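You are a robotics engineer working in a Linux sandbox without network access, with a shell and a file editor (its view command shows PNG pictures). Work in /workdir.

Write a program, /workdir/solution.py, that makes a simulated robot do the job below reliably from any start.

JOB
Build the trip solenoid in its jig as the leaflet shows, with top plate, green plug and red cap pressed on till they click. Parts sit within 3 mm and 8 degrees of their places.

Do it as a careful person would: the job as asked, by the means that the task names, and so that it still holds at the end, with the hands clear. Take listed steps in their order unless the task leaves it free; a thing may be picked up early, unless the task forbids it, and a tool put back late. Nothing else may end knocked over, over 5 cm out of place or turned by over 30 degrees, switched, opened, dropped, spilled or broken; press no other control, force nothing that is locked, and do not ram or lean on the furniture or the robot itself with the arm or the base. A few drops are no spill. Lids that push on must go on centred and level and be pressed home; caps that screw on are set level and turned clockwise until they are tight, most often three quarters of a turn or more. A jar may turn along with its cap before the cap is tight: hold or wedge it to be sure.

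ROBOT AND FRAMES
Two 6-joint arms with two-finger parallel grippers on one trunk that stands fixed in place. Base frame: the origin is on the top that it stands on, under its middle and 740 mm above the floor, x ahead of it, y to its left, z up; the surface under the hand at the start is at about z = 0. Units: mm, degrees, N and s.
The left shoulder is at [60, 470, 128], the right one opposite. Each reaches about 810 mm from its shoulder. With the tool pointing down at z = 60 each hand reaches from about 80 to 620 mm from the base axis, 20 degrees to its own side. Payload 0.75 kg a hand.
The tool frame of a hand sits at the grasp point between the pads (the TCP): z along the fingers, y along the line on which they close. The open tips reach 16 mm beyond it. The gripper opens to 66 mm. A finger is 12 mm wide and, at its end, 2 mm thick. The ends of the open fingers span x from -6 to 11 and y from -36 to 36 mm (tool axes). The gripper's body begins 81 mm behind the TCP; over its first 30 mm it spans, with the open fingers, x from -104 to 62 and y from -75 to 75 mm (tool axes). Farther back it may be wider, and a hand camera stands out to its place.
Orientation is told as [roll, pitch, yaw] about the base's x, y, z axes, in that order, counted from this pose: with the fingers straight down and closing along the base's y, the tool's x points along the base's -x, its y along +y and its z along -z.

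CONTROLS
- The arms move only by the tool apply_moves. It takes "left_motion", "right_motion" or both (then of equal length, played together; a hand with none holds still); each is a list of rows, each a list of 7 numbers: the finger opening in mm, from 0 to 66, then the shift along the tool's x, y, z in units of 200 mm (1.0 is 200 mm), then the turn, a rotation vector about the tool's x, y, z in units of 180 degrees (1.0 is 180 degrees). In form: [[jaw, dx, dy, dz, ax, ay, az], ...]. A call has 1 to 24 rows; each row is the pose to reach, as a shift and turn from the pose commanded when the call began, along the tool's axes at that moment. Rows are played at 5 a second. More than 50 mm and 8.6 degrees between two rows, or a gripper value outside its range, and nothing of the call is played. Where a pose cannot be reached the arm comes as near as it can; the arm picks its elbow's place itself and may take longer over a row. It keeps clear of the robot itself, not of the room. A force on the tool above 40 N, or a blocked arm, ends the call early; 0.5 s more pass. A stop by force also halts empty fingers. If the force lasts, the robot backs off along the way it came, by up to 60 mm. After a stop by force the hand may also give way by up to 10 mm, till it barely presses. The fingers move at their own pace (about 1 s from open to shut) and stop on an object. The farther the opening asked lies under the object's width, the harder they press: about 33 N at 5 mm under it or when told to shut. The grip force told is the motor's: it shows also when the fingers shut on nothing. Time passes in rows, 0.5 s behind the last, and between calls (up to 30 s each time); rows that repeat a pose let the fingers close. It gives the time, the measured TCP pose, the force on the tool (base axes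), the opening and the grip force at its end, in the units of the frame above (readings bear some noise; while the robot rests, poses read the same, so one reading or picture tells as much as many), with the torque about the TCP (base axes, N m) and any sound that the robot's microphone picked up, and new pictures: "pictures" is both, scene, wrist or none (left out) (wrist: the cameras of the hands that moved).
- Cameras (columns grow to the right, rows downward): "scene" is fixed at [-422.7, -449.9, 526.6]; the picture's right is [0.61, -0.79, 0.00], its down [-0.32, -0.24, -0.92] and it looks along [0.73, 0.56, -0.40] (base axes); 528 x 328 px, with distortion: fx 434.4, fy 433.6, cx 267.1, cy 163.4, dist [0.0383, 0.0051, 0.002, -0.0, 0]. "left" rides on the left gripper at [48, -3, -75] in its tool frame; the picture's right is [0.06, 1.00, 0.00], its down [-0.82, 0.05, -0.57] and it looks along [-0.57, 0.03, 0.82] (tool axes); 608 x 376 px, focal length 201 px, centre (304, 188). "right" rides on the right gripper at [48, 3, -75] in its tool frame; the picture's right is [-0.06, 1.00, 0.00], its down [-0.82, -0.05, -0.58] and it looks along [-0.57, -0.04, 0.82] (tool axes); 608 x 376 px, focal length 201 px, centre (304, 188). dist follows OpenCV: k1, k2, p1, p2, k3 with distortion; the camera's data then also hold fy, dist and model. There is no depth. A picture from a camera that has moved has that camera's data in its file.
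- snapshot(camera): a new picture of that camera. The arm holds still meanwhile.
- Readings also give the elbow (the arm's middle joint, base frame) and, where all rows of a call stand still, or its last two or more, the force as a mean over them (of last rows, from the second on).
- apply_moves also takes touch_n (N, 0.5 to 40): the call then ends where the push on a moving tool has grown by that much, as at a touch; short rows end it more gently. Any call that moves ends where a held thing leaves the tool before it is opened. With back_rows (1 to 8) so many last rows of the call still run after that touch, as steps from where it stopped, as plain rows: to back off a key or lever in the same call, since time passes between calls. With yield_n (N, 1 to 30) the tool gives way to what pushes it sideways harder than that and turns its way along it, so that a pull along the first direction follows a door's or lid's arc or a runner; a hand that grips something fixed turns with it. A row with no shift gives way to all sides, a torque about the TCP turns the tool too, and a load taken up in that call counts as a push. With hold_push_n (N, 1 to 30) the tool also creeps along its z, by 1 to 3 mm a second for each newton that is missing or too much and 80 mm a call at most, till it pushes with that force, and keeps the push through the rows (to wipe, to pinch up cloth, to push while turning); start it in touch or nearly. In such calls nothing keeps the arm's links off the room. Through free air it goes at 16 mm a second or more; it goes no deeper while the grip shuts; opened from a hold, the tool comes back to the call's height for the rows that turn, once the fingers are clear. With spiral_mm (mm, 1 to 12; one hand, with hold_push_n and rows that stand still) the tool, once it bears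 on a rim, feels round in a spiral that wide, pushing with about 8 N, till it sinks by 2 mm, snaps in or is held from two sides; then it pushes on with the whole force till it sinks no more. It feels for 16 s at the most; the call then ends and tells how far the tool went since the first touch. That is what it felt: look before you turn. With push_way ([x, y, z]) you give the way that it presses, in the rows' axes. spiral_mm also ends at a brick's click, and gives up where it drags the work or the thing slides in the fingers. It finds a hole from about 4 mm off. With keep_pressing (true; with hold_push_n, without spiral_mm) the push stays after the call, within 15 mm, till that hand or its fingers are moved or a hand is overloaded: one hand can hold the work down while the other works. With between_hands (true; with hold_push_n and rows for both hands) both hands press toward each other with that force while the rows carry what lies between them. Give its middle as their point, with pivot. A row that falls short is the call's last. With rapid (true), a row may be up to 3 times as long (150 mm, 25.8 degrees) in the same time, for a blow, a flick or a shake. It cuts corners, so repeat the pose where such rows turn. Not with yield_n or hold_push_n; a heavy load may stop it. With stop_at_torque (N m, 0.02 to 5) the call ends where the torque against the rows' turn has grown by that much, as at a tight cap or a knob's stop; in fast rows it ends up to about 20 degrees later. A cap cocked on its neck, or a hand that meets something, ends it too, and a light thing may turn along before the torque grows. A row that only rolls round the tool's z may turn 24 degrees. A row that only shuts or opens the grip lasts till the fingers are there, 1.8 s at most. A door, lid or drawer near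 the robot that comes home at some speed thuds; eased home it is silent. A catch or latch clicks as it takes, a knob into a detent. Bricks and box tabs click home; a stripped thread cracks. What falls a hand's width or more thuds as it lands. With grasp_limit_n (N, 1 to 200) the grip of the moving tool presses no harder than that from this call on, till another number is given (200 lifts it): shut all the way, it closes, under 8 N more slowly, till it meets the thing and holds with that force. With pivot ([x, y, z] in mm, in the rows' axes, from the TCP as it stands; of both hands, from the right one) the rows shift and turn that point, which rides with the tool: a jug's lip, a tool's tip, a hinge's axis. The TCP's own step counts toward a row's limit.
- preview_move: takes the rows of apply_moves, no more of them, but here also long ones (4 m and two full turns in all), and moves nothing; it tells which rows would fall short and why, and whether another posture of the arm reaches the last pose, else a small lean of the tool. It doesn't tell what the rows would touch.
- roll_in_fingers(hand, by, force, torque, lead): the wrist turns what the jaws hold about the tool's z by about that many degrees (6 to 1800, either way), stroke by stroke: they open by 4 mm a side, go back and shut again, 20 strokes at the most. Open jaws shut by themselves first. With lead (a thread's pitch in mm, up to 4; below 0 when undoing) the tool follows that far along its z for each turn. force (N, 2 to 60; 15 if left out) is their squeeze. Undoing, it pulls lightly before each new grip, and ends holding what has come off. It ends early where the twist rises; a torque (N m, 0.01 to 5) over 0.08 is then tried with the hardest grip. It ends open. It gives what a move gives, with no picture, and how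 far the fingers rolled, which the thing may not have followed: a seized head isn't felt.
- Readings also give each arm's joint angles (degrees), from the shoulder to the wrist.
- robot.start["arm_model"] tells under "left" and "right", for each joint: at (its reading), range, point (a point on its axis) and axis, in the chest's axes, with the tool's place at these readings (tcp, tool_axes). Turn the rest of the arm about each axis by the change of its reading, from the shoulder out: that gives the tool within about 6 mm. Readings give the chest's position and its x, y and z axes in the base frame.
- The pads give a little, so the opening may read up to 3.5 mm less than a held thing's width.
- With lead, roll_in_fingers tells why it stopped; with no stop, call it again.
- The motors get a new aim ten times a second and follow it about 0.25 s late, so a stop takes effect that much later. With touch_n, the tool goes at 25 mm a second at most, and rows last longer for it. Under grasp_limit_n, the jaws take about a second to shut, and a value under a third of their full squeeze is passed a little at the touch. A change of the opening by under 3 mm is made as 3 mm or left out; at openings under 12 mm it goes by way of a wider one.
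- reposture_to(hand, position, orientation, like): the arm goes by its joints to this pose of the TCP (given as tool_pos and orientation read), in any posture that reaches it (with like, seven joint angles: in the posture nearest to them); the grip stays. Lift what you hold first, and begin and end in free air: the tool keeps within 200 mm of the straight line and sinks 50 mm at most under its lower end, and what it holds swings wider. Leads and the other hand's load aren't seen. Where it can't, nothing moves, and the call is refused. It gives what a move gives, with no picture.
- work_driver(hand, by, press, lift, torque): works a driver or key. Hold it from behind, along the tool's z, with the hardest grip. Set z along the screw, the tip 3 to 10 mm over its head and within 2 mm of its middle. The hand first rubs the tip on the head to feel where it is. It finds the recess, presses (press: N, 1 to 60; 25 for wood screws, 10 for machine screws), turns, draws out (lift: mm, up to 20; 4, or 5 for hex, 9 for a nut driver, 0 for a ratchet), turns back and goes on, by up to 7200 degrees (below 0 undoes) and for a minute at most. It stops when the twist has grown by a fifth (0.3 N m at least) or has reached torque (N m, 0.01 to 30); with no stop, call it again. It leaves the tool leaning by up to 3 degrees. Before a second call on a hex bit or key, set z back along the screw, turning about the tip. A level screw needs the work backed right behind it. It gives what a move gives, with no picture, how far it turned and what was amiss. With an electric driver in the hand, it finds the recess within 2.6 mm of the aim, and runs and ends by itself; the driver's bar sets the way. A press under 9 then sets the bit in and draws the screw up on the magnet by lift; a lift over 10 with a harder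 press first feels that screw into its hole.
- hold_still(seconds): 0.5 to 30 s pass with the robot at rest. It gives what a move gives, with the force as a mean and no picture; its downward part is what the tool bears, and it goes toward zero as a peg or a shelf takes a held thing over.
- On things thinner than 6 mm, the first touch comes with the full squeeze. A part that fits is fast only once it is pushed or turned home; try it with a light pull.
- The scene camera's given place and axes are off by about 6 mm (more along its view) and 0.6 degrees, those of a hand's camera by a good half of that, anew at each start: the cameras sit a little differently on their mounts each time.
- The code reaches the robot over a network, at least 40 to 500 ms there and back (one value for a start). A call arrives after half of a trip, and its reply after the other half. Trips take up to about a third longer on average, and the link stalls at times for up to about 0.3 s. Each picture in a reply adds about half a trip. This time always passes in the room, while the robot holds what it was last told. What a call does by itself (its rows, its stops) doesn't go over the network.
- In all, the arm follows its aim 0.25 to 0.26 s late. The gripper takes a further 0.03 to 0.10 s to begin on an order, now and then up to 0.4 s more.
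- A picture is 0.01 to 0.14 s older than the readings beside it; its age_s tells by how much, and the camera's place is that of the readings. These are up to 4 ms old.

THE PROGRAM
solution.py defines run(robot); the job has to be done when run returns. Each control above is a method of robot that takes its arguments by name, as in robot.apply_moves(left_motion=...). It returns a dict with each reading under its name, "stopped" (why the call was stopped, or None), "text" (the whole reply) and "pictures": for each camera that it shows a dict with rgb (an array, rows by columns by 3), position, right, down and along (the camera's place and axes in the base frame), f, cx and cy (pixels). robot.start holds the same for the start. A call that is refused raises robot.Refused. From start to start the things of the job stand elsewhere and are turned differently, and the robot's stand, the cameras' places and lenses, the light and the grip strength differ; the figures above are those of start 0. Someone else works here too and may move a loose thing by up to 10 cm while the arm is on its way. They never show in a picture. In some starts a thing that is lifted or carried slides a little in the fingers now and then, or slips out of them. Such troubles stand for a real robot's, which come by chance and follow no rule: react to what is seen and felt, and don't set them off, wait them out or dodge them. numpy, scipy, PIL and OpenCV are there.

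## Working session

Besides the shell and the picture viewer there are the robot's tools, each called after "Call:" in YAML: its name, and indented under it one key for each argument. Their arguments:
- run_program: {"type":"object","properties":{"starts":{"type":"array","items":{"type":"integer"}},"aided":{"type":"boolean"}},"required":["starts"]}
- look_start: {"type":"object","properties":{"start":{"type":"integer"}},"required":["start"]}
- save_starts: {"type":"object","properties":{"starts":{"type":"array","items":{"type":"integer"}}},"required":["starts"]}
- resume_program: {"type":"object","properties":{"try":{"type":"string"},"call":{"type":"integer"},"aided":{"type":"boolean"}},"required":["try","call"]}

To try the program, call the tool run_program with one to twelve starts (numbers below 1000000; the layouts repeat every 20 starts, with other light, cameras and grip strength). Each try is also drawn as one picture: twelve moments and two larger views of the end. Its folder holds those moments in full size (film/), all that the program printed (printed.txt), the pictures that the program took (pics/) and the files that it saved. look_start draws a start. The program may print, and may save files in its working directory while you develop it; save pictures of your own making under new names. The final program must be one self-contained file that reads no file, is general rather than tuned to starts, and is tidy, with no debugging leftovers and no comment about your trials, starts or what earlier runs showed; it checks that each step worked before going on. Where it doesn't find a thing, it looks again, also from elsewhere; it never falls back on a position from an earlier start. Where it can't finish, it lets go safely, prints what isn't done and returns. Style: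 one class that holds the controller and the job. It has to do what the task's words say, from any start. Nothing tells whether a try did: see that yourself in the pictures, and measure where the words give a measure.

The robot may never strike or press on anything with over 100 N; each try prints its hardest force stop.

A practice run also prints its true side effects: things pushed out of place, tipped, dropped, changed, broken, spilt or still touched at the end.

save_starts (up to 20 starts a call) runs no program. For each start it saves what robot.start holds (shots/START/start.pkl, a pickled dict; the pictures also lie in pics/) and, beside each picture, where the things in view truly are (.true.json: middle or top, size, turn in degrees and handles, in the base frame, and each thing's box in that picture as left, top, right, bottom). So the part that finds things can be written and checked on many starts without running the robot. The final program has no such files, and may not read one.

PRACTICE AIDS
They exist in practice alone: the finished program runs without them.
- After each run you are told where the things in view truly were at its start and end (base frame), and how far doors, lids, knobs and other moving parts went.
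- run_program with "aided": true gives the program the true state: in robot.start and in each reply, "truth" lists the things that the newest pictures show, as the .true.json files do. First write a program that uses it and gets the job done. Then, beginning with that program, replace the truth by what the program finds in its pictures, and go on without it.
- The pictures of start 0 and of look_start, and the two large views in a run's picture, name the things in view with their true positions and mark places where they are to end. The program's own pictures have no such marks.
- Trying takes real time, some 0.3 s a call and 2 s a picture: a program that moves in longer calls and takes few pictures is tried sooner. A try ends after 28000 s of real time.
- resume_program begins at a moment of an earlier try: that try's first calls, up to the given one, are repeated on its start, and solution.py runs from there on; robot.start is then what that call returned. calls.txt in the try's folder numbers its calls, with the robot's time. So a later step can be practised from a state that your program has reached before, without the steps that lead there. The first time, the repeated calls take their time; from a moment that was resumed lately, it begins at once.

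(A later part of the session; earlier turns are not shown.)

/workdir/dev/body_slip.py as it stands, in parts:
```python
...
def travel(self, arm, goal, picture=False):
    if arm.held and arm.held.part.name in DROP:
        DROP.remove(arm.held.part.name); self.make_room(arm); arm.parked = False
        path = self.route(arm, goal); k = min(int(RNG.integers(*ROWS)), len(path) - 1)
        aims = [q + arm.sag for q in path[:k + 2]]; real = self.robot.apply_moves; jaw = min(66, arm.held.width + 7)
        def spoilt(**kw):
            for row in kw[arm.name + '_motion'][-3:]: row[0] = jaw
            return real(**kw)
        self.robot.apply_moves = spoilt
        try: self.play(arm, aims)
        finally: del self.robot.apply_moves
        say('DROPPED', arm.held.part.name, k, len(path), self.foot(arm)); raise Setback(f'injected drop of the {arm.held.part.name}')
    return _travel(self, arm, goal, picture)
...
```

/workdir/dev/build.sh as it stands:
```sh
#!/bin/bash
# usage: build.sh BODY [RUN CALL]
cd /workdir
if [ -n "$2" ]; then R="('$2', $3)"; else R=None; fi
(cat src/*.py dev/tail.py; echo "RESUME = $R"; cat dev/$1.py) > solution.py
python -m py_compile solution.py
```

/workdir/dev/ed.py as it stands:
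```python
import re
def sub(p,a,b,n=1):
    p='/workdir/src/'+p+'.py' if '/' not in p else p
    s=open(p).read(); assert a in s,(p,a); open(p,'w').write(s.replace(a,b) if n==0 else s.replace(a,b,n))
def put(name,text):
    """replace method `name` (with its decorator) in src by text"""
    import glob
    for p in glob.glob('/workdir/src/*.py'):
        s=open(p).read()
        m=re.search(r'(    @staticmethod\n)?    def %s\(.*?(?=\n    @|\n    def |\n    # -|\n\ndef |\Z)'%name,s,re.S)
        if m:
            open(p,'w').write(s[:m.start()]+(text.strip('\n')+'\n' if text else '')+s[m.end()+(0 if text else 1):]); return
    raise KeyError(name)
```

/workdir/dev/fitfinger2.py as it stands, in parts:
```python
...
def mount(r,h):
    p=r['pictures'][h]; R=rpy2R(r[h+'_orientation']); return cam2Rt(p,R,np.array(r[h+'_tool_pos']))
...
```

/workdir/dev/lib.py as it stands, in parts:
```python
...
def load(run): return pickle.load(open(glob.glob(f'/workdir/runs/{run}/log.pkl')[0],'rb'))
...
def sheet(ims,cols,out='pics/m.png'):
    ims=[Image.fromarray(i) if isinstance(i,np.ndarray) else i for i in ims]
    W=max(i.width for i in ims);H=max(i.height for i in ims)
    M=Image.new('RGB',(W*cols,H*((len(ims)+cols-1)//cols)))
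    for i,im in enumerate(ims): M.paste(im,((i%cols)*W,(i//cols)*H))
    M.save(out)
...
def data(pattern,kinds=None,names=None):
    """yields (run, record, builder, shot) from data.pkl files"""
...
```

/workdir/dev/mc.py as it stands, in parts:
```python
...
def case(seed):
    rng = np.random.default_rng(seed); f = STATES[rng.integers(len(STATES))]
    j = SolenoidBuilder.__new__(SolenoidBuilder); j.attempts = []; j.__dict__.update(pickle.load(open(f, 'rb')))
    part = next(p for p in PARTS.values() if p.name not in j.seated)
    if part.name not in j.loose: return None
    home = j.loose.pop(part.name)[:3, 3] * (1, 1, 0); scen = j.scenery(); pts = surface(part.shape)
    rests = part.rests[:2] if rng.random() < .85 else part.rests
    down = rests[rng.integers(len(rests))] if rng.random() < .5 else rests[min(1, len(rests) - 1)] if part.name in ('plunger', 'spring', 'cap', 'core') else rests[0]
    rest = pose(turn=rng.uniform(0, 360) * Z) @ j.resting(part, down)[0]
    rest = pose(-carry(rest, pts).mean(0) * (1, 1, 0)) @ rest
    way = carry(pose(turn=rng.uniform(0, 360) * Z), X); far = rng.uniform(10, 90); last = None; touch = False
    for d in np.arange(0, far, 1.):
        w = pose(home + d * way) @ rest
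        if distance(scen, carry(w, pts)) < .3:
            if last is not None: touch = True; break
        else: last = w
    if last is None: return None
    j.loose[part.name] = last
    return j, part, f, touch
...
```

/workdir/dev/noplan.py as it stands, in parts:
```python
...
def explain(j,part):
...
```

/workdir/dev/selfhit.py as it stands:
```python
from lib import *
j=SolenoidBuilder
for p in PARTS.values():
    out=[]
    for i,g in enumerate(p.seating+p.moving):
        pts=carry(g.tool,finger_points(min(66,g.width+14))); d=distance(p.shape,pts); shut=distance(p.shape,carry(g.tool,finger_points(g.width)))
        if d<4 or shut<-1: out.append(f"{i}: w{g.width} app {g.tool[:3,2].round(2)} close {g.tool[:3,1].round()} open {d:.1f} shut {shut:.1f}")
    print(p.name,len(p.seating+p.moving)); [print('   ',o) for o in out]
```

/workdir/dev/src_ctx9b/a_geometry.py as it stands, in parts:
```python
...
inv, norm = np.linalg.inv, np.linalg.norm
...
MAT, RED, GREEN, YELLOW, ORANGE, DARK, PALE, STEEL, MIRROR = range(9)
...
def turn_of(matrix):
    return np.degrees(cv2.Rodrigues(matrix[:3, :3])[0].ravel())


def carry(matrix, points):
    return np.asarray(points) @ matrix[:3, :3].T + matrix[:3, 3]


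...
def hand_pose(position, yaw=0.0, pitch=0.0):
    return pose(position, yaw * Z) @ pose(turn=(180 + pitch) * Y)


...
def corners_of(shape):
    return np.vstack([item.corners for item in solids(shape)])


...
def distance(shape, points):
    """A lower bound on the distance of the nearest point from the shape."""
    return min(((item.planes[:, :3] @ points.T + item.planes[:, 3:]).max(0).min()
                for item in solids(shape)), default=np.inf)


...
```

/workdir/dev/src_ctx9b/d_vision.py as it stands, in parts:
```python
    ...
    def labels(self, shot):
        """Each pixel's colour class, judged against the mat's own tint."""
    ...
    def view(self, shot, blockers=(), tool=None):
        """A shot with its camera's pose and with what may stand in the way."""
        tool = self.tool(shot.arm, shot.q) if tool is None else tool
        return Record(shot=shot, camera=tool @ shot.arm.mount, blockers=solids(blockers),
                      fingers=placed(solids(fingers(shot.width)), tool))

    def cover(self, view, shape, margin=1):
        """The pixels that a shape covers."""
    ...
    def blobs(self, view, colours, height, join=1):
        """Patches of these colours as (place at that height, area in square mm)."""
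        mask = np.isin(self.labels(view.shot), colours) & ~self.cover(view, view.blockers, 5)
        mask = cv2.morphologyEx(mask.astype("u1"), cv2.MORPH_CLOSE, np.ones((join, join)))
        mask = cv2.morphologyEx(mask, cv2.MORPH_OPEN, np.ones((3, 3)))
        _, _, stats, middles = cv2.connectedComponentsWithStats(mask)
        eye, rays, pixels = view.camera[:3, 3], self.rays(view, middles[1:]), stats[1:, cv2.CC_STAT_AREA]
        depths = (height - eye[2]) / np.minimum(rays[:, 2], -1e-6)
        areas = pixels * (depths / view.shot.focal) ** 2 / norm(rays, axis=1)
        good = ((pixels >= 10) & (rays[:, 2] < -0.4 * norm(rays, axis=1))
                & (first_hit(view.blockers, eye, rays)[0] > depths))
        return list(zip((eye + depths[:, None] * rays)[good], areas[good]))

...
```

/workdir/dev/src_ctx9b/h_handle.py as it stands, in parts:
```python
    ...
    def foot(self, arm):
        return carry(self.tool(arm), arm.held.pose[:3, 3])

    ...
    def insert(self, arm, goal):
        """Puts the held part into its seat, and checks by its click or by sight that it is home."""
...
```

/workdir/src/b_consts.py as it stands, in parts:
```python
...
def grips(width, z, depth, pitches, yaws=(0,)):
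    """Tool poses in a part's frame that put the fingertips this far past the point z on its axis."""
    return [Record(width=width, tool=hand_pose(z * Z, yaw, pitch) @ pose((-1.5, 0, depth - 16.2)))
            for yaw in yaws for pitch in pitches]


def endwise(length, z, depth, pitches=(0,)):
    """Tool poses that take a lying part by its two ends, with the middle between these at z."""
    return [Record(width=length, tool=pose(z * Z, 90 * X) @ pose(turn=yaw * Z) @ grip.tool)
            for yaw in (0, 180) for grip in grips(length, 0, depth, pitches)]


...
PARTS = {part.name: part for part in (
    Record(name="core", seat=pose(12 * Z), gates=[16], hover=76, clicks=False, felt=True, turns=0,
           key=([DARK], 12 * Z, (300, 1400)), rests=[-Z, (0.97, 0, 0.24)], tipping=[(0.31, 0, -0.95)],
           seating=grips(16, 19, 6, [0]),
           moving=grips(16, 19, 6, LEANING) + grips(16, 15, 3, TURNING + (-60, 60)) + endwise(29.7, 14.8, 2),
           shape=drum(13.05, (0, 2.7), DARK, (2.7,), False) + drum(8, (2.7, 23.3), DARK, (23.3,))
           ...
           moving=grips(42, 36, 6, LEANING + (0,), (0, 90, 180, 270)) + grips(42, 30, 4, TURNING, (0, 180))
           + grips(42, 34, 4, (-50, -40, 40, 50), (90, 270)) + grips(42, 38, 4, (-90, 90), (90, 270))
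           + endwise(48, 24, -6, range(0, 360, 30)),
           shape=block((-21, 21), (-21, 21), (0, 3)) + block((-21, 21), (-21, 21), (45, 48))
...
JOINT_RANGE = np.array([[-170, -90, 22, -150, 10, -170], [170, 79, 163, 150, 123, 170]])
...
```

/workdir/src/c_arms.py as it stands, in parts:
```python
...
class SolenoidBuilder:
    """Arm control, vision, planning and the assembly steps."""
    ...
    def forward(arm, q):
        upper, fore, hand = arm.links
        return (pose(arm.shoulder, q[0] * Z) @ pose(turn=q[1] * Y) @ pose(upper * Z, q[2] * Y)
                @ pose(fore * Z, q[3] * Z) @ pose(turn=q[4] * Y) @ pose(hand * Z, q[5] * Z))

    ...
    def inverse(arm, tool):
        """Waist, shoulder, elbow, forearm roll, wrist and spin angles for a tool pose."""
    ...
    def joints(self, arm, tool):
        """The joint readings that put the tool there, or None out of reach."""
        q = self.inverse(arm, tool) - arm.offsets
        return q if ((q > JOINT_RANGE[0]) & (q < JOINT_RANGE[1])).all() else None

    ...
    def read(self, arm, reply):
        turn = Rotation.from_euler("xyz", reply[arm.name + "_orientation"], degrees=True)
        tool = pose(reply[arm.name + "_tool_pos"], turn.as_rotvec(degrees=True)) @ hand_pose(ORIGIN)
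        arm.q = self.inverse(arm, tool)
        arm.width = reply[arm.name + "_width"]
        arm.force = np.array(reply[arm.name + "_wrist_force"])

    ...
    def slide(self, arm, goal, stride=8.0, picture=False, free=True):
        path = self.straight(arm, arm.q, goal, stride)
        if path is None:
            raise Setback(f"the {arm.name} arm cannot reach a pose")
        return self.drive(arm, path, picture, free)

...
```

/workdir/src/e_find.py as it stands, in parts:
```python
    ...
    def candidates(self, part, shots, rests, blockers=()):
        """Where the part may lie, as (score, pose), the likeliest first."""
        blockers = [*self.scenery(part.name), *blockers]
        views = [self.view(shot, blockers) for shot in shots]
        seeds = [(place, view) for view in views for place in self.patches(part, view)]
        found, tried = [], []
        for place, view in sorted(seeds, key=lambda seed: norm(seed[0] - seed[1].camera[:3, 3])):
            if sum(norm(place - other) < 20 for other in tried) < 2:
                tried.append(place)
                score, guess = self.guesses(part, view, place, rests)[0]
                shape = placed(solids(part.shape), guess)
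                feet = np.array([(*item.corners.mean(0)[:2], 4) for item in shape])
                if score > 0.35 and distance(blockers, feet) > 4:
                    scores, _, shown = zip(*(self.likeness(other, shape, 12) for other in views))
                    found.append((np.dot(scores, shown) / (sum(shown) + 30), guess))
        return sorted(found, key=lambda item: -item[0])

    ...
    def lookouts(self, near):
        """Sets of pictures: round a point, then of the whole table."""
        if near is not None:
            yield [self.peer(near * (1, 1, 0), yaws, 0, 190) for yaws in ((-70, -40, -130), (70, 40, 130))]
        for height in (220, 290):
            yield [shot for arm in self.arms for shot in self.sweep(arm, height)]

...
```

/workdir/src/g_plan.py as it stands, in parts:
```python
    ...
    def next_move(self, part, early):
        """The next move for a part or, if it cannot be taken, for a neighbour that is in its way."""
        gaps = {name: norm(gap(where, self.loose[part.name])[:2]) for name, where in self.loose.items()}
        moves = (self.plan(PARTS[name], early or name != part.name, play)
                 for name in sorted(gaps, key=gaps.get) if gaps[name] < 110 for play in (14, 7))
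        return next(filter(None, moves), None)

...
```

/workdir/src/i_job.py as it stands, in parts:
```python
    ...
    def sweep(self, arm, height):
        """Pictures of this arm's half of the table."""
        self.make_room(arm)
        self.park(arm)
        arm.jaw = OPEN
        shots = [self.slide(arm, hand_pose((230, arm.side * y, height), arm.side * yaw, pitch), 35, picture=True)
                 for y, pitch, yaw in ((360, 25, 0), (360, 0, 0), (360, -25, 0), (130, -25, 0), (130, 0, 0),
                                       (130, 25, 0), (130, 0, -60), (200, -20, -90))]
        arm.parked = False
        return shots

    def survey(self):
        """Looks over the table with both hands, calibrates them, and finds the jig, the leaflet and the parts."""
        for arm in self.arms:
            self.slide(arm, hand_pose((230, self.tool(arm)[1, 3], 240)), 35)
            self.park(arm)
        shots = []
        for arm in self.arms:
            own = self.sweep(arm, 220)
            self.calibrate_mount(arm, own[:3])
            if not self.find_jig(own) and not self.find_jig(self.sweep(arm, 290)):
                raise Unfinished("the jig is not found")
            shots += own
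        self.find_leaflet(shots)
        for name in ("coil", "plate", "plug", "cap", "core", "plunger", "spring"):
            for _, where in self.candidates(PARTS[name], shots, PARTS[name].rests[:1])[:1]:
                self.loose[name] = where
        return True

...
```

```bash
cd /workdir; python - <<'EOF'
import pickle,glob
D,M=pickle.load(open('runs/044_start415/data.pkl','rb'))
print([(d['kind'],d['n'],d['k']) for d in D if 80<d['n']<130])
import os
print(sorted(os.path.basename(f) for f in glob.glob('runs/044_start415/pics/*.png'))[40:90])
EOF
sed -n 86,100p runs/044_start415/calls.txt | cut -c1-150
```

```text
[('injig', 81, 31), ('track', 83, 32), ('track', 84, 33), ('track', 85, 34), ('hold', 88, 35), ('hold', 89, 36)]
['122_left.png', '124_left.png', '126_left.png', '127_left.png', '129_left.png', '130_left.png', '131_left.png', '132_left.png', '133_left.png', '135_left.png', '138_right.png', '139_right.png', '141_right.png', '142_right.png', '143_right.png', '144_right.png', '145_right.png', '147_right.png', '151_left.png', '152_left.png', '153_left.png', '154_left.png', '155_left.png', '156_left.png', '158_left.png', '159_left.png', '162_left.png', '163_left.png', '166_left.png', '167_left.png', '168_left.png', '169_left.png', '170_left.png', '171_left.png', '173_left.png', '174_left.png', '177_right.png', '178_right.png', '179_right.png', '181_right.png', '182_right.png', '183_right.png', '184_right.png', '185_right.png', '189_left.png', '190_left.png', '191_left.png', '192_left.png', '193_left.png', '194_left.png']
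86 243.9 s apply_moves
87 245.4 s apply_moves
88 247.5 s apply_moves
89 250.8 s apply_moves
90 253.1 s apply_moves
91 254.8 s apply_moves
92 256.6 s apply_moves
93 259.6 s apply_moves
94 264.5 s apply_moves
95 269.5 s apply_moves
96 273.9 s apply_moves
97 276.8 s apply_moves
98 279.9 s apply_moves
99 282.9 s apply_moves
100 286.4 s apply_moves
```

```bash
cd /workdir; python - <<'EOF'
import sys; sys.path.insert(0,'dev')
from lib import *
fs=sorted(glob.glob('runs/044_start415/pics/*.png'))
i=fs.index('runs/044_start415/pics/122_left.png')
print([f.split('/')[-1] for f in fs[i-3:i+8]])
sheet([Image.open(f).resize((456,282)) for f in fs[i:i+9]],3)
EOF
```

```text
['112_left.png', '115_left.png', '117_left.png', '122_left.png', '124_left.png', '126_left.png', '127_left.png', '129_left.png', '130_left.png', '131_left.png', '132_left.png']
```

View /workdir/pics/m.png

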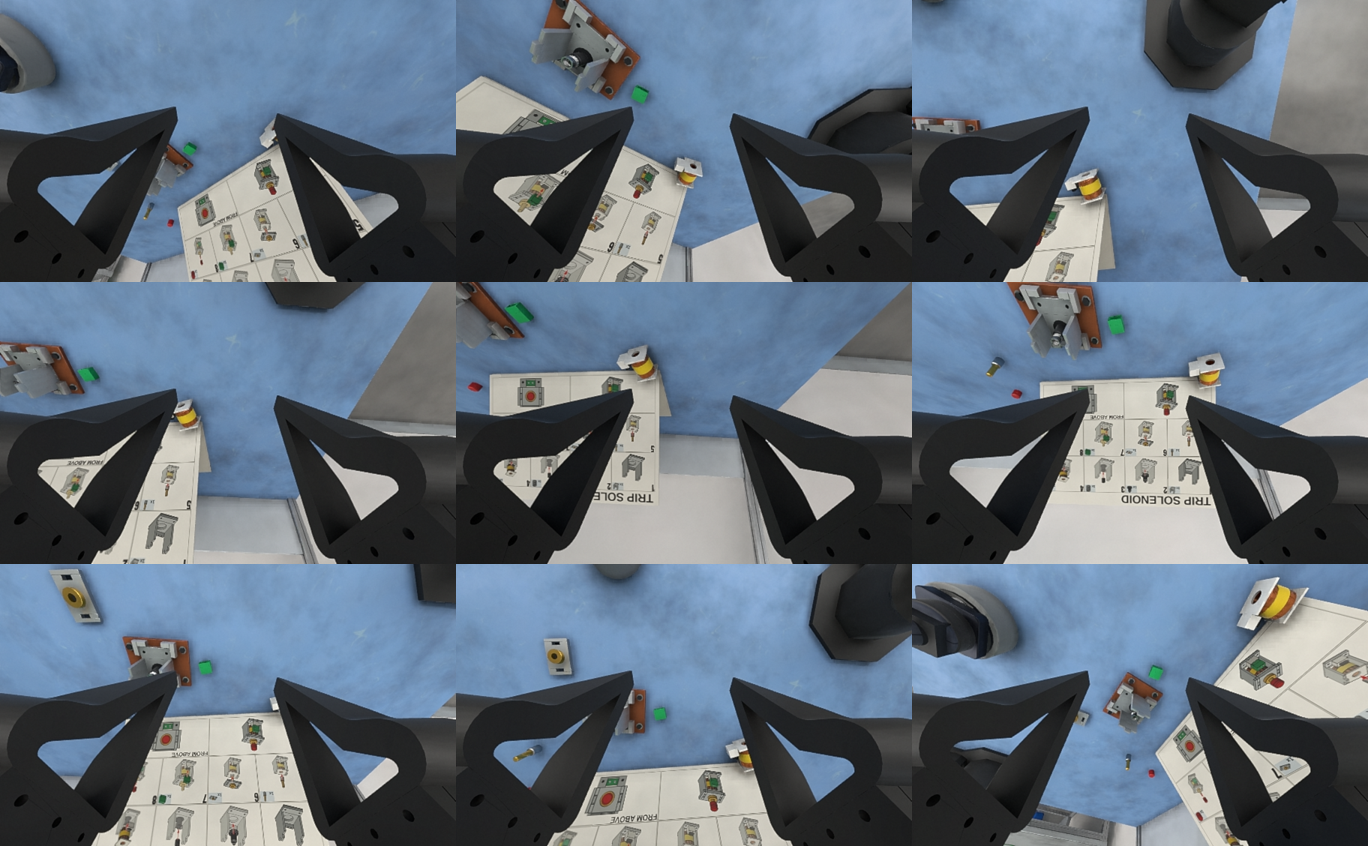

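```bash
cd /workdir; cat runs/044_start415/pics/124_left.json | tr -d ' \n' | cut -c1-600; echo; ls runs/044_start415 | tr '\n' ' '; echo; cat dev/mk_surv.py | head -30; cat dev/s2.py | head -40
```

```text
{"position":[179.2,80.6,262.3],"right":[-0.6933,0.7206,0.0072],"down":[0.5922,0.5639,0.5756],"along":[0.4107,0.4034,-0.8177],"f":201.1,"cx":304.0,"cy":188.0,"age_s":0.045}

calls.txt data.pkl film film.png ov pics printed.txt solution.py state_23.pkl state_52.pkl state_81.pkl trace.txt 
exec(open('/workdir/dev/lib.py').read())
out={}
for run in SURV:
    j,S,log=surveyed(run); j.find_leaflet(S); T=layout(int(run.split('start')[1]))
    for s in S: s.edges=s.labels=None; s.reply=None
    out[run]=(j.arms,j.jig,j.leaflet,S,T,log[0])
pickle.dump(out,open('dev/surv.pkl','wb'))
exec(open('/workdir/dev/lib.py').read())
st=load('011_start21')[0]; j=SolenoidBuilder(Record(start=st)); arm=j.arms[0]
for f in ('runs/013_start10/steps.pkl','runs/014_start10/steps.pkl'):
    D=pickle.load(open(f,'rb'))
    Q=np.array([d[4] for d in D]); R=np.array([d[6] for d in D])[:,[0,1,3,4,5,6]]
    print('slopes',[round(np.polyfit(Q[:,i],R[:,i],1)[0],1) for i in range(6)],Q[0],R[0])
    sg=np.array([-1,1,1,-1,1,-1]); E=Q-R*sg; print('sd',E.std(0),'mean',E.mean(0))
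    tags=[]
    for d in D:
        if d[0] not in tags and d[0][0] not in('big','wait'): tags.append(d[0])
    for t in tags:
        I=[i for i,d in enumerate(D) if d[0]==t]
        A=np.array([D[i][3] for i in I]); L=A-R[I]*sg-E.mean(0)
        if f.startswith('runs/013'): print(t,'joint',' '.join(f'{10*x:.0f}' for x in R[I][:,t[1]]-R[I][0,t[1]]),'| others ptp',np.ptp(R[I],axis=0))
        else: print(t,'sd lead by joints',L.std(0),'ptp',np.ptp(R[I],axis=0))
```

```bash
cd /workdir/dev; python - <<'EOF'
from lib import *
for s in (0,1,5):
    k=SolenoidBuilder(Record(start=pickle.load(open(f'shots/{s}/start.pkl','rb')))); print([(a.mount[:3,3],turn_of(a.mount)) for a in k.arms])
for run in sorted(glob.glob('runs/03[67]_*')+glob.glob('runs/04[24]_*')):
    fs=sorted(glob.glob(run+'/pics/*.png'),key=lambda f:int(f.split('/')[-1].split('_')[0]))[3:]
    print(run[5:],''.join(f.split('_')[-1][0] for f in fs[:18]),len(glob.glob(run+'/state_*')),end=' | ')
EOF
```

```text
[(array([ 48.32,  -2.42, -74.39]), array([-28.05, -26.56,  83.51])), (array([ 47.95,   2.19, -75.  ]), array([-26.9 , -28.66,  90.08]))]
[(array([ 47.72,  -2.17, -74.6 ]), array([-28.17, -26.49,  83.59])), (array([ 49.12,   2.79, -75.37]), array([-26.94, -28.57,  90.11]))]
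[(array([ 48.12,  -2.3 , -74.49]), array([-28.08, -26.54,  83.59])), (array([ 48.49,   2.1 , -74.97]), array([-27.01, -28.62,  90.25]))]
036_start168 llllllllrrrrrrrrrr 7 | 036_start169 llllllllrrrrrrrrll 7 | 036_start170 llllllllrrrrrrrrll 7 | 036_start171 llllllllrrrrrrrrll 7 | 036_start172 llllllllrrrrrrrrll 7 | 036_start173 llllllllrrrrrrrrll 7 | 036_start174 llllllllrrrrrrrrrr 7 | 036_start175 llllllllrrrrrrrrll 7 | 036_start176 llllllllrrrrrrrrll 7 | 036_start177 llllllllrrrrrrrrll 7 | 036_start178 llllllllrrrrrrrrll 7 | 036_start179 llllllllrrrrrrrrrr 7 | 037_start200 llllllllrrrrrrrrll 7 | 037_start201 llllllllrrrrrrrrrr 7 | 037_start202 llllllllrrrrrrrrrr 7 | 037_start203 llllllllrrrrrrrrll 5 | 037_start204 llllllllrrrrrrrrll 7 | 037_start205 llllllllrrrrrrrrll 7 | 037_start206 llllllllrrrrrrrrll 7 | 037_start207 llllllllrrrrrrrrll 7 | 037_start213 llllllllrrrrrrrrll 7 | 037_start216 llllllllrrrrrrrrll 7 | 037_start217 llllllllrrrrrrrrll 7 | 037_start219 llllllllrrrrrrrrrr 7 | 042_start400 llllllllrrrrrrrrll 7 | 042_start401 llllllllrrrrrrrrrr 7 | 042_start402 llllllllrrrrrrrrrr 1 | 042_start403 llllllllrrrrrrrrll 7 | 042_start404 llllllllrrrrrrrrll 3 | 042_start405 llllllllrrrrrrrrll 7 | 042_start406 llllllllrrrrrrrrll 7 | 042_start417 llllllllrrrrrrrrll 7 | 044_start404 llllllllrrrrrrrrll 7 | 044_start410 llllllllrrrrrrrrll 7 | 044_start411 llllllllrrrrrrrrll 7 | 044_start412 llllllllrrrrrrrrll 7 | 044_start413 llllllllrrrrrrrrll 7 | 044_start414 llllllllrrrrrrrrrr 7 | 044_start415 llllllllrrrrrrrrll 3 | 044_start416 llllllllrrrrrrrrll 7 | 
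```

```bash
cd /workdir/dev; python - <<'EOF'
s=open('survs.py').read()
s=s.replace("if d: assert a.name in fs[d['k']]; nominal[a.name]=inv(j.forward(a,d['q']))@cam(fs[d['k']])[1]",
"""if d and a.name in fs[d['k']]:
            m=inv(j.forward(a,d['q']))@cam(fs[d['k']])[1]
            if norm(m[:3,3]-(48,0,-75))<5: nominal[a.name]=m""")
open('survs.py','w').write(s)
EOF
export OMP_NUM_THREADS=1; time python survs.py '036_*' '037_*' '042_*' '044_*'
```

```text
coil right min/med 0.66 0.77 wrong max 0.54 n 40 margin 0.13 []
plate right min/med 0.71 0.80 wrong max 0.40 n 18 margin 0.33 []
plug right min/med 0.76 0.86 wrong max 0.00 n 0 margin 0.76 []
cap right min/med 0.63 0.78 wrong max 0.00 n 0 margin 0.63 []
core right min/med 0.72 0.83 wrong max 0.46 n 38 margin 0.26 []
plunger right min/med 0.51 0.71 wrong max 0.00 n 0 margin 0.51 []
spring right min/med 0.54 0.75 wrong max 0.58 n 38 margin 0.12 []
40 runs
real	2m15.098s
user	4m26.145s
sys	0m0.909s
```

```bash
cd /workdir; cat > /tmp/e.py <<'EOF'
import sys; sys.path.insert(0,'dev')
from ed import *
sub('d_vision','''        """Patches of these colours as (place at that height, area in square mm)."""
        mask = np.isin(self.labels(view.shot), colours) & ~self.cover(view, view.blockers, 5)
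''','''        """Patches of these colours as (place at that height, area in square mm).

        What is known to be there is left out, but a vivid patch may show in front of something pale.
        """
        known = [item for item in view.blockers if item.colour != PALE or DARK in colours]
        mask = np.isin(self.labels(view.shot), colours) & ~self.cover(view, known, 5)
''')
sub('e_find','''                feet = np.array([(*item.corners.mean(0)[:2], 4) for item in shape])
                if score > 0.35 and distance(blockers, feet) > 4:
''','''                foot = np.r_[corners_of(shape).mean(0)[:2], 4]
                if score > 0.35 and distance(blockers, foot[None]) > 4:
''')
sub('i_job','''        shots = [self.slide(arm, hand_pose((230, arm.side * y, height), arm.side * yaw, pitch), 35, picture=True)
                 for y, pitch, yaw in ((360, 25, 0), (360, 0, 0), (360, -25, 0), (130, -25, 0), (130, 0, 0),
                                       (130, 25, 0), (130, 0, -60), (200, -20, -90))]
        arm.parked = False
        return shots
''','''        arm.parked = False
        tools = [hand_pose((230, arm.side * y, height), arm.side * yaw, pitch)
                 for y, pitch, yaw in ((360, 25, 0), (360, 0, 0), (360, -25, 0), (130, -25, 0), (130, 0, 0),
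                                       (130, 25, 0), (130, 0, -60), (200, -20, -90))]
        return [self.slide(arm, tool, 35, picture=True) for tool in tools if self.joints(arm, tool) is not None]
''')
EOF
python /tmp/e.py; cd dev; export OMP_NUM_THREADS=1; cat > t2.py <<'EOF'
from survs import *
j,shot,fs=rebuilt('runs/044_start415',90); i=fs.index('runs/044_start415/pics/122_left.png')
j.loose.pop('coil',None); p=PARTS['coil']; print('leaflet',j.leaflet[:2,3],turn_of(j.leaflet))
for S in ([shot(k) for k in (i,i+1)],[shot(k) for k in range(i+2,i+18)]):
    print([(round(float(s),2),carry(w,24*Z).round(),w[:3,2].round(2)) for s,w in j.candidates(p,S,p.rests)[:4]])
for a in j.arms:
    for h in (220,290):
        print(a.name,h,a.offsets,[round(float(np.minimum(q-JOINT_RANGE[0],JOINT_RANGE[1]-q).min())) for y, pitch, yaw in ((360, 25, 0), (360, 0, 0), (360, -25, 0), (130, -25, 0), (130, 0, 0),(130, 25, 0), (130, 0, -60), (200, -20, -90)) for q in [j.inverse(a,hand_pose((230,a.side*y,h),a.side*yaw,pitch))]])
EOF
python t2.py; python survs.py '036_*' '037_*' '042_*' '044_*'
```

```text
leaflet [416.  96.] [0. 0. 8.]
[(0.66, array([362., 272.,  21.]), array([0.97, 0.26, 0.  ]))]
[(0.8, array([365., 274.,  21.]), array([0.97, 0.26, 0.  ])), (0.8, array([366., 277.,  21.]), array([0.97, 0.26, 0.  ])), (0.8, array([364., 276.,  21.]), array([0.97, 0.26, 0.  ]))]
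left 220 [ 0.19 -0.07  0.36  0.49 -0.07  0.72] [16, 33, 44, 44, 34, 19, 34, 53]
left 290 [ 0.19 -0.07  0.36  0.49 -0.07  0.72] [3, 20, 34, 32, 20, 6, 20, 40]
right 220 [ 0.83 -0.77  1.44 -0.54 -3.1   1.88] [16, 33, 44, 44, 34, 19, 34, 53]
right 290 [ 0.83 -0.77  1.44 -0.54 -3.1   1.88] [3, 20, 34, 32, 20, 6, 20, 40]
coil right min/med 0.66 0.77 wrong max 0.54 n 40 margin 0.13 []
plate right min/med 0.71 0.80 wrong max 0.40 n 19 margin 0.33 []
plug right min/med 0.76 0.86 wrong max 0.00 n 0 margin 0.76 []
cap right min/med 0.63 0.78 wrong max 0.00 n 0 margin 0.63 []
core right min/med 0.72 0.83 wrong max 0.46 n 38 margin 0.26 []
plunger right min/med 0.51 0.71 wrong max 0.00 n 0 margin 0.51 []
spring right min/med 0.54 0.75 wrong max 0.66 n 38 margin -0.03 ['036_start173', '036_start175', '044_start415']
40 runs
```

```bash
cd /workdir; cat > /tmp/e.py <<'EOF'
import sys; sys.path.insert(0,'dev')
from ed import *
sub('e_find','''                foot = np.r_[corners_of(shape).mean(0)[:2], 4]
                if score > 0.35 and distance(blockers, foot[None]) > 4:
''','''                foot = np.array([(*corners_of(shape).mean(0)[:2], 4)])
                if score > 0.35 and distance(blockers, foot) > (10 if PALE in part.key[0] else 4):
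''')
sub('e_find','for height in (220, 290):','for height in (220, 280):')
sub('i_job','self.sweep(arm, 290)','self.sweep(arm, 280)')
EOF
python /tmp/e.py; cd dev; export OMP_NUM_THREADS=1; cat >> t2.py <<'EOF'
w=j.candidates(p,S,p.rests)[0][1]; j.loose['coil']=w
for k in range(6):
    m=j.next_move(p,False); print(' plan',m and (m.part.name,m.arm.name,m.key,m.play,round(m.cost,1),m.goal[:3,3],m.goal[:3,2],m.seats))
    if not m or m.seats: break
    j.loose[m.part.name]=m.goal
EOF
python t2.py | tail -4; python survs.py '036_*' '037_*' '042_*' '044_*'
```

```text
left 290 [ 0.19 -0.07  0.36  0.49 -0.07  0.72] [3, 20, 34, 32, 20, 6, 20, 40]
right 220 [ 0.83 -0.77  1.44 -0.54 -3.1   1.88] [16, 33, 44, 44, 34, 19, 34, 53]
right 290 [ 0.83 -0.77  1.44 -0.54 -3.1   1.88] [3, 20, 34, 32, 20, 6, 20, 40]
 plan None
coil right min/med 0.66 0.77 wrong max 0.54 n 40 margin 0.13 []
plate right min/med 0.71 0.80 wrong max 0.40 n 19 margin 0.33 []
plug right min/med 0.76 0.86 wrong max 0.00 n 0 margin 0.76 []
cap right min/med 0.63 0.78 wrong max 0.00 n 0 margin 0.63 []
core right min/med 0.72 0.83 wrong max 0.46 n 38 margin 0.26 []
plunger right min/med 0.51 0.71 wrong max 0.00 n 0 margin 0.51 []
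spring right min/med 0.54 0.75 wrong max 0.58 n 38 margin 0.12 []
40 runs
```

```bash
cd /workdir/dev; export OMP_NUM_THREADS=1; cat >> t2.py <<'EOF'
from noplan import explain
j.loose['coil']=w; explain(j,p)
EOF
python t2.py | tail -22 | cut -c1-200
```

```text
leaflet [416.  96.] [0. 0. 8.]
[(0.66, array([362., 272.,  21.]), array([0.97, 0.26, 0.  ]))]
[(0.8, array([365., 274.,  21.]), array([0.97, 0.26, 0.  ])), (0.8, array([366., 277.,  21.]), array([0.97, 0.26, 0.  ])), (0.8, array([364., 276.,  21.]), array([0.97, 0.26, 0.  ]))]
left 220 [ 0.19 -0.07  0.36  0.49 -0.07  0.72] [16, 33, 44, 44, 34, 19, 34, 53]
left 290 [ 0.19 -0.07  0.36  0.49 -0.07  0.72] [3, 20, 34, 32, 20, 6, 20, 40]
right 220 [ 0.83 -0.77  1.44 -0.54 -3.1   1.88] [16, 33, 44, 44, 34, 19, 34, 53]
right 290 [ 0.83 -0.77  1.44 -0.54 -3.1   1.88] [3, 20, 34, 32, 20, 6, 20, 40]
 plan None
coil [[-0.26, -0.0, 0.97, 341.96], [0.97, -0.0, 0.26, 267.61], [0.0, 1.0, 0.0, 21.0]] jig [301.25   0.43] leaflet [416.  96.]
{'plate': [197.0, -109.0], 'plug': [284.0, 86.0], 'cap': [490.0, -196.0], 'plunger': [387.0, -166.0], 'coil': [342.0, 268.0]}
   36 0.0 w42 tilt 50 tips -98.2 hand -198.3 [1.2, inf] [[-18, 52, 70, -25, 102, 152]]
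   37 0.0 w42 tilt 40 tips -73.1 hand -165.6 [0.8, inf] [[-20, 45, 76, -21, 93, 151]]
   38 0.0 w42 tilt 40 tips -96.7 hand -243.4 [0.1, inf] [[-19, 46, 76, -21, 93, -29]]
   39 0.0 w42 tilt 50 tips -121.2 hand -267.9 [0.5, inf] [[-18, 52, 70, -25, 102, -28]]
   43 0.0 w42 tilt 0 tips 3.6 hand -31.7 [0.4, inf] [[-31, 24, 101, 0, 55, 134]]
   44 0.0 w42 tilt 0 tips 6.4 hand -106.1 [0.1, inf] [[-31, 25, 100, 0, 55, -46]]
   51 0.0 w48 tilt 30 tips -2.4 hand 2.4 [0.3, inf] [[-18, 15, 120, -44, 37, 91]]
   52 0.0 w48 tilt 0 tips -1.9 hand -17.1 [0.0, inf] [[-33, 22, 102, 0, 56, 42]]
   53 0.0 w48 tilt 30 tips -39.8 hand -58.4 [0.0, inf] [[-42, 39, 81, 16, 86, 28]]
   63 0.0 w48 tilt 30 tips -31.0 hand -57.5 [1.0, inf] [[-42, 39, 82, 16, 86, -152]]
   64 0.0 w48 tilt 0 tips -2.0 hand -16.0 [0.5, inf] [[-33, 22, 102, 0, 56, -138]]
   65 0.0 w48 tilt 30 tips -2.3 hand 0.9 [0.3, inf] [[-18, 15, 120, -45, 37, -88]]
```

```bash
cd /workdir; cat > /tmp/e.py <<'EOF'
import sys; sys.path.insert(0,'dev')
from ed import *
sub('b_consts','''           + grips(42, 34, 4, (-50, -40, 40, 50), (90, 270)) + grips(42, 38, 4, (-90, 90), (90, 270))
           + endwise(48, 24, -6, range(0, 360, 30)),''','''           + grips(42, 34, 4, (-50, -40, 40, 50), (90, 270)) + endwise(48, 24, -6, range(0, 360, 30))
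           + grips(42, 38, 4, (-110, -90, -70, 70, 90, 110), (90, 270)),''')
EOF
python /tmp/e.py; cd dev; export OMP_NUM_THREADS=1; python selfhit.py | grep -A6 ^coil; python t2.py | grep -E "plan" | cut -c1-200; sed -i 's/rests = part.rests\[:2\] if rng.random() < .85 else part.rests/rests = part.rests[:2] if rng.random() < .85 and part.name != "coil" else part.rests/' mc.py; time P=2 python mc.py "range(300)"
```

```text
coil 78
    66: w42 app [0.   0.94 0.34] close [-1.  0.  0.] open 3.0 shut 1.7
    71: w42 app [-0.   -0.94  0.34] close [-1.  0.  0.] open 2.1 shut 0.2
    72: w42 app [-0.   -0.94  0.34] close [ 1. -0.  0.] open 3.0 shut 1.7
    77: w42 app [0.   0.94 0.34] close [ 1. -0.  0.] open 2.1 shut 0.2
plunger 15
plate 21
 plan ('coil', 'left', (0, 71), 14, np.float64(15.9), array([290., 240.,  21.]), array([ 0., -1.,  0.]), False)
 plan ('coil', 'right', (1, 36), 14, np.float64(8.0), array([ 290.  , -240.  ,    0.05]), array([0., 0., 1.]), False)
 plan ('coil', 'right', (1, 1), 14, np.float64(2.1), array([301.25,   0.43,  16.  ]), array([0., 0., 1.]), True)
5 spring False True ['plunger10', 'NONE'] [465.0, -55.0, 7.0] 0.0 1
39 plunger False True ['NONE'] [402.0, 8.0, 8.0] 0.0 0
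44 spring False True ['plunger10', 'NONE'] [465.0, -22.0, 0.0] 1.0 1
79 core False False ['NONE'] [396.0, 151.0, 13.0] -0.2 0
120 coil False False ['NONE'] [332.0, 149.0, 42.0] -0.4 2
133 coil False False ['plug22', 'NONE'] [211.0, 116.0, 42.0] -0.4 5
158 spring False True ['plunger10', 'plunger10', 'plunger10', 'plunger10', 'plunger10', 'plunger10', 'plunger10', 'plunger10'] [360.0, 172.0, 7.0] 0.0 5
210 coil False False ['NONE'] [338.0, 220.0, 48.0] -1.0 0
218 plunger False False ['NONE'] [334.0, -75.0, 8.0] 0.0 0
268 spring False True ['coil42', 'NONE'] [468.0, -70.0, 7.0] 0.0 1
273 plug False True ['NONE'] [221.0, 126.0, 6.0] 0.0 0
274 coil False False ['NONE'] [209.0, 102.0, 42.0] -0.4 2
275 coil False False ['NONE'] [454.0, 135.0, 42.0] -0.4 2
285 plunger False False ['NONE'] [60.0, 24.0, 8.0] 0.0 0
298 cases 14 fail; touching 34 6 moves 2.15 cpu 1.5
[5, 39, 44, 79, 120, 133, 158, 210, 218, 268, 273, 274, 275, 285]
real	4m3.752s
user	7m51.479s
sys	0m10.155s
```

```bash
cd /workdir; rm -rf dev/src_ctx10a; cp -r src dev/src_ctx10a; dev/build.sh body_slip; cat src/*.py | awk 'length>120'
```

```text
(no output)
```

Call:
run_program:
  starts: [415,418,419,420,421,422,423,425]
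  aided: true

```text
start 415: the program ran to its end; ended at 1120 s after 418 calls; force stops 0; side effects: none; picture: runs/045_start415/film.png
truly, at the start (base frame, mm): iron core middle [106.0, -14.0, 16.0], turned -18.0 degrees; return spring middle [227.0, 64.0, 8.0], turned -14.0 degrees; solenoid coil middle [303.0, 205.0, 24.0], turned 76.0 degrees; solenoid plunger middle [385.0, -168.0, 24.0], turned 13.0 degrees; top plate middle [193.0, -108.0, 8.0], turned 5.0 degrees; terminal plug middle [293.0, 89.0, 7.0], turned 104.0 degrees; striker cap middle [490.0, -197.0, 9.0], turned -16.0 degrees; leaflet middle [509.0, 108.0, 133.0], turned -82.0 degrees; solenoid yoke middle [292.0, 0.0, 41.0], turned -90.0 degrees
truly, at the end (base frame, mm): solenoid coil middle [291.0, 0.0, 40.0], turned -92.0 degrees; top plate middle [300.0, 0.0, 73.0], turned -90.0 degrees; terminal plug middle [270.0, 1.0, 43.0], turned 88.0 degrees; striker cap middle [300.0, 0.0, 99.0], turned 93.0 degrees; leaflet middle [509.0, 108.0, 133.0], turned -82.0 degrees
drop ['cap', 'plunger', 'coil', 'plug']
Trying again: the core seems to have been moved
Trying again: injected drop of the coil
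Trying again: injected drop of the plunger
Trying again: injected drop of the plug
Trying again: injected drop of the cap
The solenoid is built.
calls 418 t 1120.1 cpu 59 seated ['core', 'spring', 'coil', 'plunger', 'plate', 'plug', 'cap']

start 418: the program ran to its end; ended at 1077 s after 421 calls; force stops 0; side effects: none; picture: runs/045_start418/film.png
truly, at the start (base frame, mm): iron core middle [238.0, -14.0, 16.0], turned 37.0 degrees; return spring middle [328.0, 173.0, 8.0], turned -121.0 degrees; solenoid coil middle [266.0, 147.0, 24.0], turned 121.0 degrees; solenoid plunger middle [285.0, -135.0, 24.0], turned 27.0 degrees; top plate middle [397.0, -65.0, 8.0], turned -32.0 degrees; terminal plug middle [189.0, 98.0, 7.0], turned 60.0 degrees; striker cap middle [280.0, -75.0, 9.0], turned 97.0 degrees; solenoid yoke middle [342.0, 50.0, 41.0], turned -90.0 degrees; leaflet middle [588.0, 15.0, 133.0], turned -82.0 degrees
truly, at the end (base frame, mm): solenoid coil middle [341.0, 50.0, 40.0], turned -89.0 degrees; top plate middle [350.0, 50.0, 73.0], turned 90.0 degrees; terminal plug middle [320.0, 50.0, 43.0], turned 91.0 degrees; striker cap middle [350.0, 50.0, 99.0], turned 104.0 degrees; solenoid yoke middle [342.0, 50.0, 41.0], turned -90.0 degrees
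drop ['cap', 'coil', 'spring', 'plate']
Trying again: the core is not where it was
Trying again: injected drop of the spring
Trying again: injected drop of the coil
Trying again: the right arm was stopped (stopped in row 8 (right hand): the held thing left the tool; the commanded pose is now the measured one)
Trying again: injected drop of the plate
Trying again: injected drop of the cap
The solenoid is built.
calls 421 t 1076.9 cpu 63 seated ['core', 'spring', 'coil', 'plunger', 'plate', 'plug', 'cap']

start 419: the program ran to its end; ended at 849 s after 350 calls; force stops 0; side effects: none; picture: runs/045_start419/film.png
truly, at the start (base frame, mm): iron core middle [111.0, -153.0, 16.0], turned 78.0 degrees; return spring middle [183.0, -160.0, 8.0], turned 127.0 degrees; solenoid coil middle [95.0, 138.0, 24.0], turned -85.0 degrees; solenoid plunger middle [301.0, -119.0, 24.0], turned -52.0 degrees; top plate middle [244.0, -210.0, 8.0], turned 177.0 degrees; terminal plug middle [174.0, -339.0, 7.0], turned -1.0 degrees; striker cap middle [191.0, -271.0, 9.0], turned 53.0 degrees; leaflet middle [456.0, -125.0, 133.0], turned -83.0 degrees; solenoid yoke middle [242.0, -100.0, 41.0], turned -90.0 degrees
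truly, at the end (base frame, mm): solenoid coil middle [242.0, -100.0, 40.0], turned -90.0 degrees; solenoid plunger middle [250.0, -100.0, 76.0], turned -152.0 degrees; top plate middle [250.0, -100.0, 73.0], turned -90.0 degrees; terminal plug middle [220.0, -100.0, 43.0], turned -90.0 degrees; striker cap middle [250.0, -100.0, 99.0], turned 67.0 degrees; solenoid yoke middle [242.0, -100.0, 41.0], turned -90.0 degrees; leaflet middle [456.0, -125.0, 133.0], turned -83.0 degrees
drop ['plunger', 'spring', 'coil', 'plate']
Trying again: the core seems to have been moved
Trying again: injected drop of the spring
Trying again: injected drop of the coil
Trying again: injected drop of the plunger
Trying again: injected drop of the plate
The solenoid is built.
calls 350 t 849.1 cpu 52 seated ['core', 'spring', 'coil', 'plunger', 'plate', 'plug', 'cap']

start 420: the program ran to its end; ended at 1123 s after 426 calls; force stops 0; side effects: none; picture: runs/045_start420/film.png
truly, at the start (base frame, mm): iron core middle [272.0, 44.0, 16.0], turned -66.0 degrees; return spring middle [360.0, -120.0, 8.0], turned -20.0 degrees; solenoid coil middle [215.0, 229.0, 24.0], turned 73.0 degrees; solenoid plunger middle [143.0, -105.0, 24.0], turned 98.0 degrees; top plate middle [342.0, -270.0, 8.0], turned 27.0 degrees; terminal plug middle [338.0, -73.0, 7.0], turned -34.0 degrees; striker cap middle [209.0, -145.0, 9.0], turned 147.0 degrees; solenoid yoke middle [342.0, 50.0, 41.0], turned -90.0 degrees; leaflet middle [604.0, 113.0, 133.0], turned -105.0 degrees
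truly, at the end (base frame, mm): solenoid coil middle [341.0, 50.0, 40.0], turned -90.0 degrees; top plate middle [350.0, 50.0, 73.0], turned 90.0 degrees; terminal plug middle [320.0, 49.0, 43.0], turned 90.0 degrees; striker cap middle [350.0, 49.0, 99.0], turned 160.0 degrees; solenoid yoke middle [342.0, 50.0, 41.0], turned -90.0 degrees
drop ['spring', 'core', 'plate', 'cap']
Trying again: injected drop of the core
Trying again: injected drop of the spring
Trying again: injected drop of the plate
Trying again: injected drop of the cap
The solenoid is built.
calls 426 t 1122.8 cpu 92 seated ['core', 'spring', 'coil', 'plunger', 'plate', 'plug', 'cap']

start 421: the program ran to its end; ended at 1450 s after 569 calls; force stops 0; side effects: none; picture: runs/045_start421/film.png
truly, at the start (base frame, mm): iron core middle [322.0, -225.0, 16.0], turned 76.0 degrees; return spring middle [451.0, -54.0, 8.0], turned 118.0 degrees; solenoid coil middle [393.0, -152.0, 24.0], turned -98.0 degrees; solenoid plunger middle [454.0, 47.0, 24.0], turned -45.0 degrees; top plate middle [282.0, 68.0, 8.0], turned 133.0 degrees; terminal plug middle [300.0, -323.0, 7.0], turned 109.0 degrees; striker cap middle [203.0, -162.0, 9.0], turned 32.0 degrees; solenoid yoke middle [342.0, -50.0, 41.0], turned -90.0 degrees; leaflet middle [580.0, -152.0, 133.0], turned -90.0 degrees
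truly, at the end (base frame, mm): solenoid coil middle [341.0, -50.0, 40.0], turned -89.0 degrees; solenoid plunger middle [349.0, -50.0, 76.0], turned 50.0 degrees; top plate middle [350.0, -50.0, 73.0], turned 91.0 degrees; terminal plug middle [319.0, -51.0, 43.0], turned -89.0 degrees; striker cap middle [349.0, -50.0, 99.0], turned 32.0 degrees; solenoid yoke middle [342.0, -50.0, 41.0], turned -90.0 degrees; leaflet middle [580.0, -152.0, 133.0], turned -90.0 degrees
drop ['plunger', 'core', 'coil', 'spring']
Trying again: the right arm was stopped (stopped in row 7 (right hand): the held thing left the tool; the commanded pose is now the measured one)
Trying again: injected drop of the core
Trying again: injected drop of the spring
Trying again: the spring does not go in
Trying again: injected drop of the coil
Trying again: the left arm was stopped (stopped in row 9 (left hand): the held thing left the tool; the commanded pose is now the measured one)
Trying again: injected drop of the plunger
The solenoid is built.
calls 569 t 1449.8 cpu 63 seated ['core', 'spring', 'coil', 'plunger', 'plate', 'plug', 'cap']

start 422: the program ran to its end; ended at 1174 s after 438 calls; force stops 0; side effects: none; picture: runs/045_start422/film.png
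truly, at the start (base frame, mm): iron core middle [110.0, 66.0, 16.0], turned -39.0 degrees; return spring middle [201.0, -65.0, 8.0], turned 69.0 degrees; solenoid coil middle [150.0, 153.0, 24.0], turned -83.0 degrees; solenoid plunger middle [130.0, -40.0, 24.0], turned 27.0 degrees; top plate middle [174.0, -142.0, 8.0], turned -160.0 degrees; terminal plug middle [69.0, -135.0, 7.0], turned 129.0 degrees; striker cap middle [279.0, -60.0, 9.0], turned -19.0 degrees; leaflet middle [443.0, 58.0, 133.0], turned -85.0 degrees; solenoid yoke middle [192.0, 50.0, 41.0], turned -90.0 degrees
truly, at the end (base frame, mm): solenoid coil middle [191.0, 49.0, 40.0], turned -90.0 degrees; solenoid plunger middle [200.0, 49.0, 76.0], turned 43.0 degrees; top plate middle [200.0, 50.0, 73.0], turned -89.0 degrees; terminal plug middle [170.0, 49.0, 43.0], turned -90.0 degrees; striker cap middle [200.0, 49.0, 99.0], turned -3.0 degrees; solenoid yoke middle [192.0, 50.0, 41.0], turned -90.0 degrees; leaflet middle [443.0, 58.0, 133.0], turned -85.0 degrees
drop ['coil', 'cap', 'plate', 'plug']
Trying again: injected drop of the coil
Trying again: the right arm cannot reach a pose
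Trying again: the right arm was stopped (stopped in row 9 (right hand): the held thing left the tool; the commanded pose is now the measured one)
Trying again: injected drop of the plate
Trying again: injected drop of the plug
Trying again: injected drop of the cap
The solenoid is built.
calls 438 t 1174.3 cpu 63 seated ['core', 'spring', 'coil', 'plunger', 'plate', 'plug', 'cap']

start 423: the program ran to its end; ended at 944 s after 385 calls; force stops 0; side effects: none; picture: runs/045_start423/film.png
truly, at the start (base frame, mm): iron core middle [149.0, 104.0, 16.0], turned 14.0 degrees; return spring middle [337.0, 121.0, 8.0], turned -165.0 degrees; solenoid coil middle [312.0, 199.0, 24.0], turned 176.0 degrees; solenoid plunger middle [293.0, 130.0, 24.0], turned 119.0 degrees; top plate middle [105.0, -124.0, 8.0], turned -163.0 degrees; terminal plug middle [274.0, -36.0, 7.0], turned 30.0 degrees; striker cap middle [417.0, 191.0, 9.0], turned -47.0 degrees; solenoid yoke middle [342.0, 50.0, 41.0], turned -90.0 degrees; leaflet middle [572.0, 102.0, 133.0], turned -88.0 degrees
truly, at the end (base frame, mm): solenoid coil middle [341.0, 50.0, 40.0], turned -92.0 degrees; top plate middle [350.0, 50.0, 73.0], turned -91.0 degrees; terminal plug middle [320.0, 51.0, 43.0], turned 89.0 degrees; striker cap middle [350.0, 50.0, 99.0], turned -62.0 degrees; solenoid yoke middle [342.0, 50.0, 41.0], turned -90.0 degrees
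drop ['cap', 'core', 'plunger', 'plate']
Trying again: injected drop of the core
Trying again: injected drop of the plunger
Trying again: injected drop of the plate
Trying again: the right arm was stopped (stopped in row 8 (right hand): the held thing left the tool; the commanded pose is now the measured one)
Trying again: injected drop of the cap
The solenoid is built.
calls 385 t 944.4 cpu 47 seated ['core', 'spring', 'coil', 'plunger', 'plate', 'plug', 'cap']

start 425: the program ran to its end; ended at 1121 s after 405 calls; force stops 0; side effects: none; picture: runs/045_start425/film.png
truly, at the start (base frame, mm): iron core middle [373.0, 36.0, 16.0], turned -145.0 degrees; return spring middle [189.0, 315.0, 8.0], turned 73.0 degrees; solenoid coil middle [249.0, -24.0, 24.0], turned -160.0 degrees; solenoid plunger middle [356.0, -138.0, 24.0], turned 170.0 degrees; top plate middle [355.0, -65.0, 8.0], turned 74.0 degrees; terminal plug middle [301.0, -156.0, 7.0], turned 43.0 degrees; striker cap middle [144.0, -157.0, 9.0], turned 36.0 degrees; solenoid yoke middle [292.0, 100.0, 41.0], turned -90.0 degrees; leaflet middle [567.0, 101.0, 133.0], turned -101.0 degrees
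truly, at the end (base frame, mm): solenoid coil middle [291.0, 100.0, 40.0], turned -89.0 degrees; top plate middle [300.0, 100.0, 73.0], turned 90.0 degrees; terminal plug middle [270.0, 99.0, 43.0], turned 91.0 degrees; striker cap middle [300.0, 100.0, 99.0], turned -159.0 degrees; solenoid yoke middle [291.0, 100.0, 41.0], turned -90.0 degrees
drop ['spring', 'plunger', 'cap', 'plate']
Trying again: injected drop of the spring
Trying again: injected drop of the plunger
Trying again: the right arm was stopped (stopped in row 6 (right hand): the held thing left the tool; the commanded pose is now the measured one)
Trying again: injected drop of the plate
Trying again: injected drop of the cap
The solenoid is built.
calls 405 t 1121.4 cpu 91 seated ['core', 'spring', 'coil', 'plunger', 'plate', 'plug', 'cap']
```

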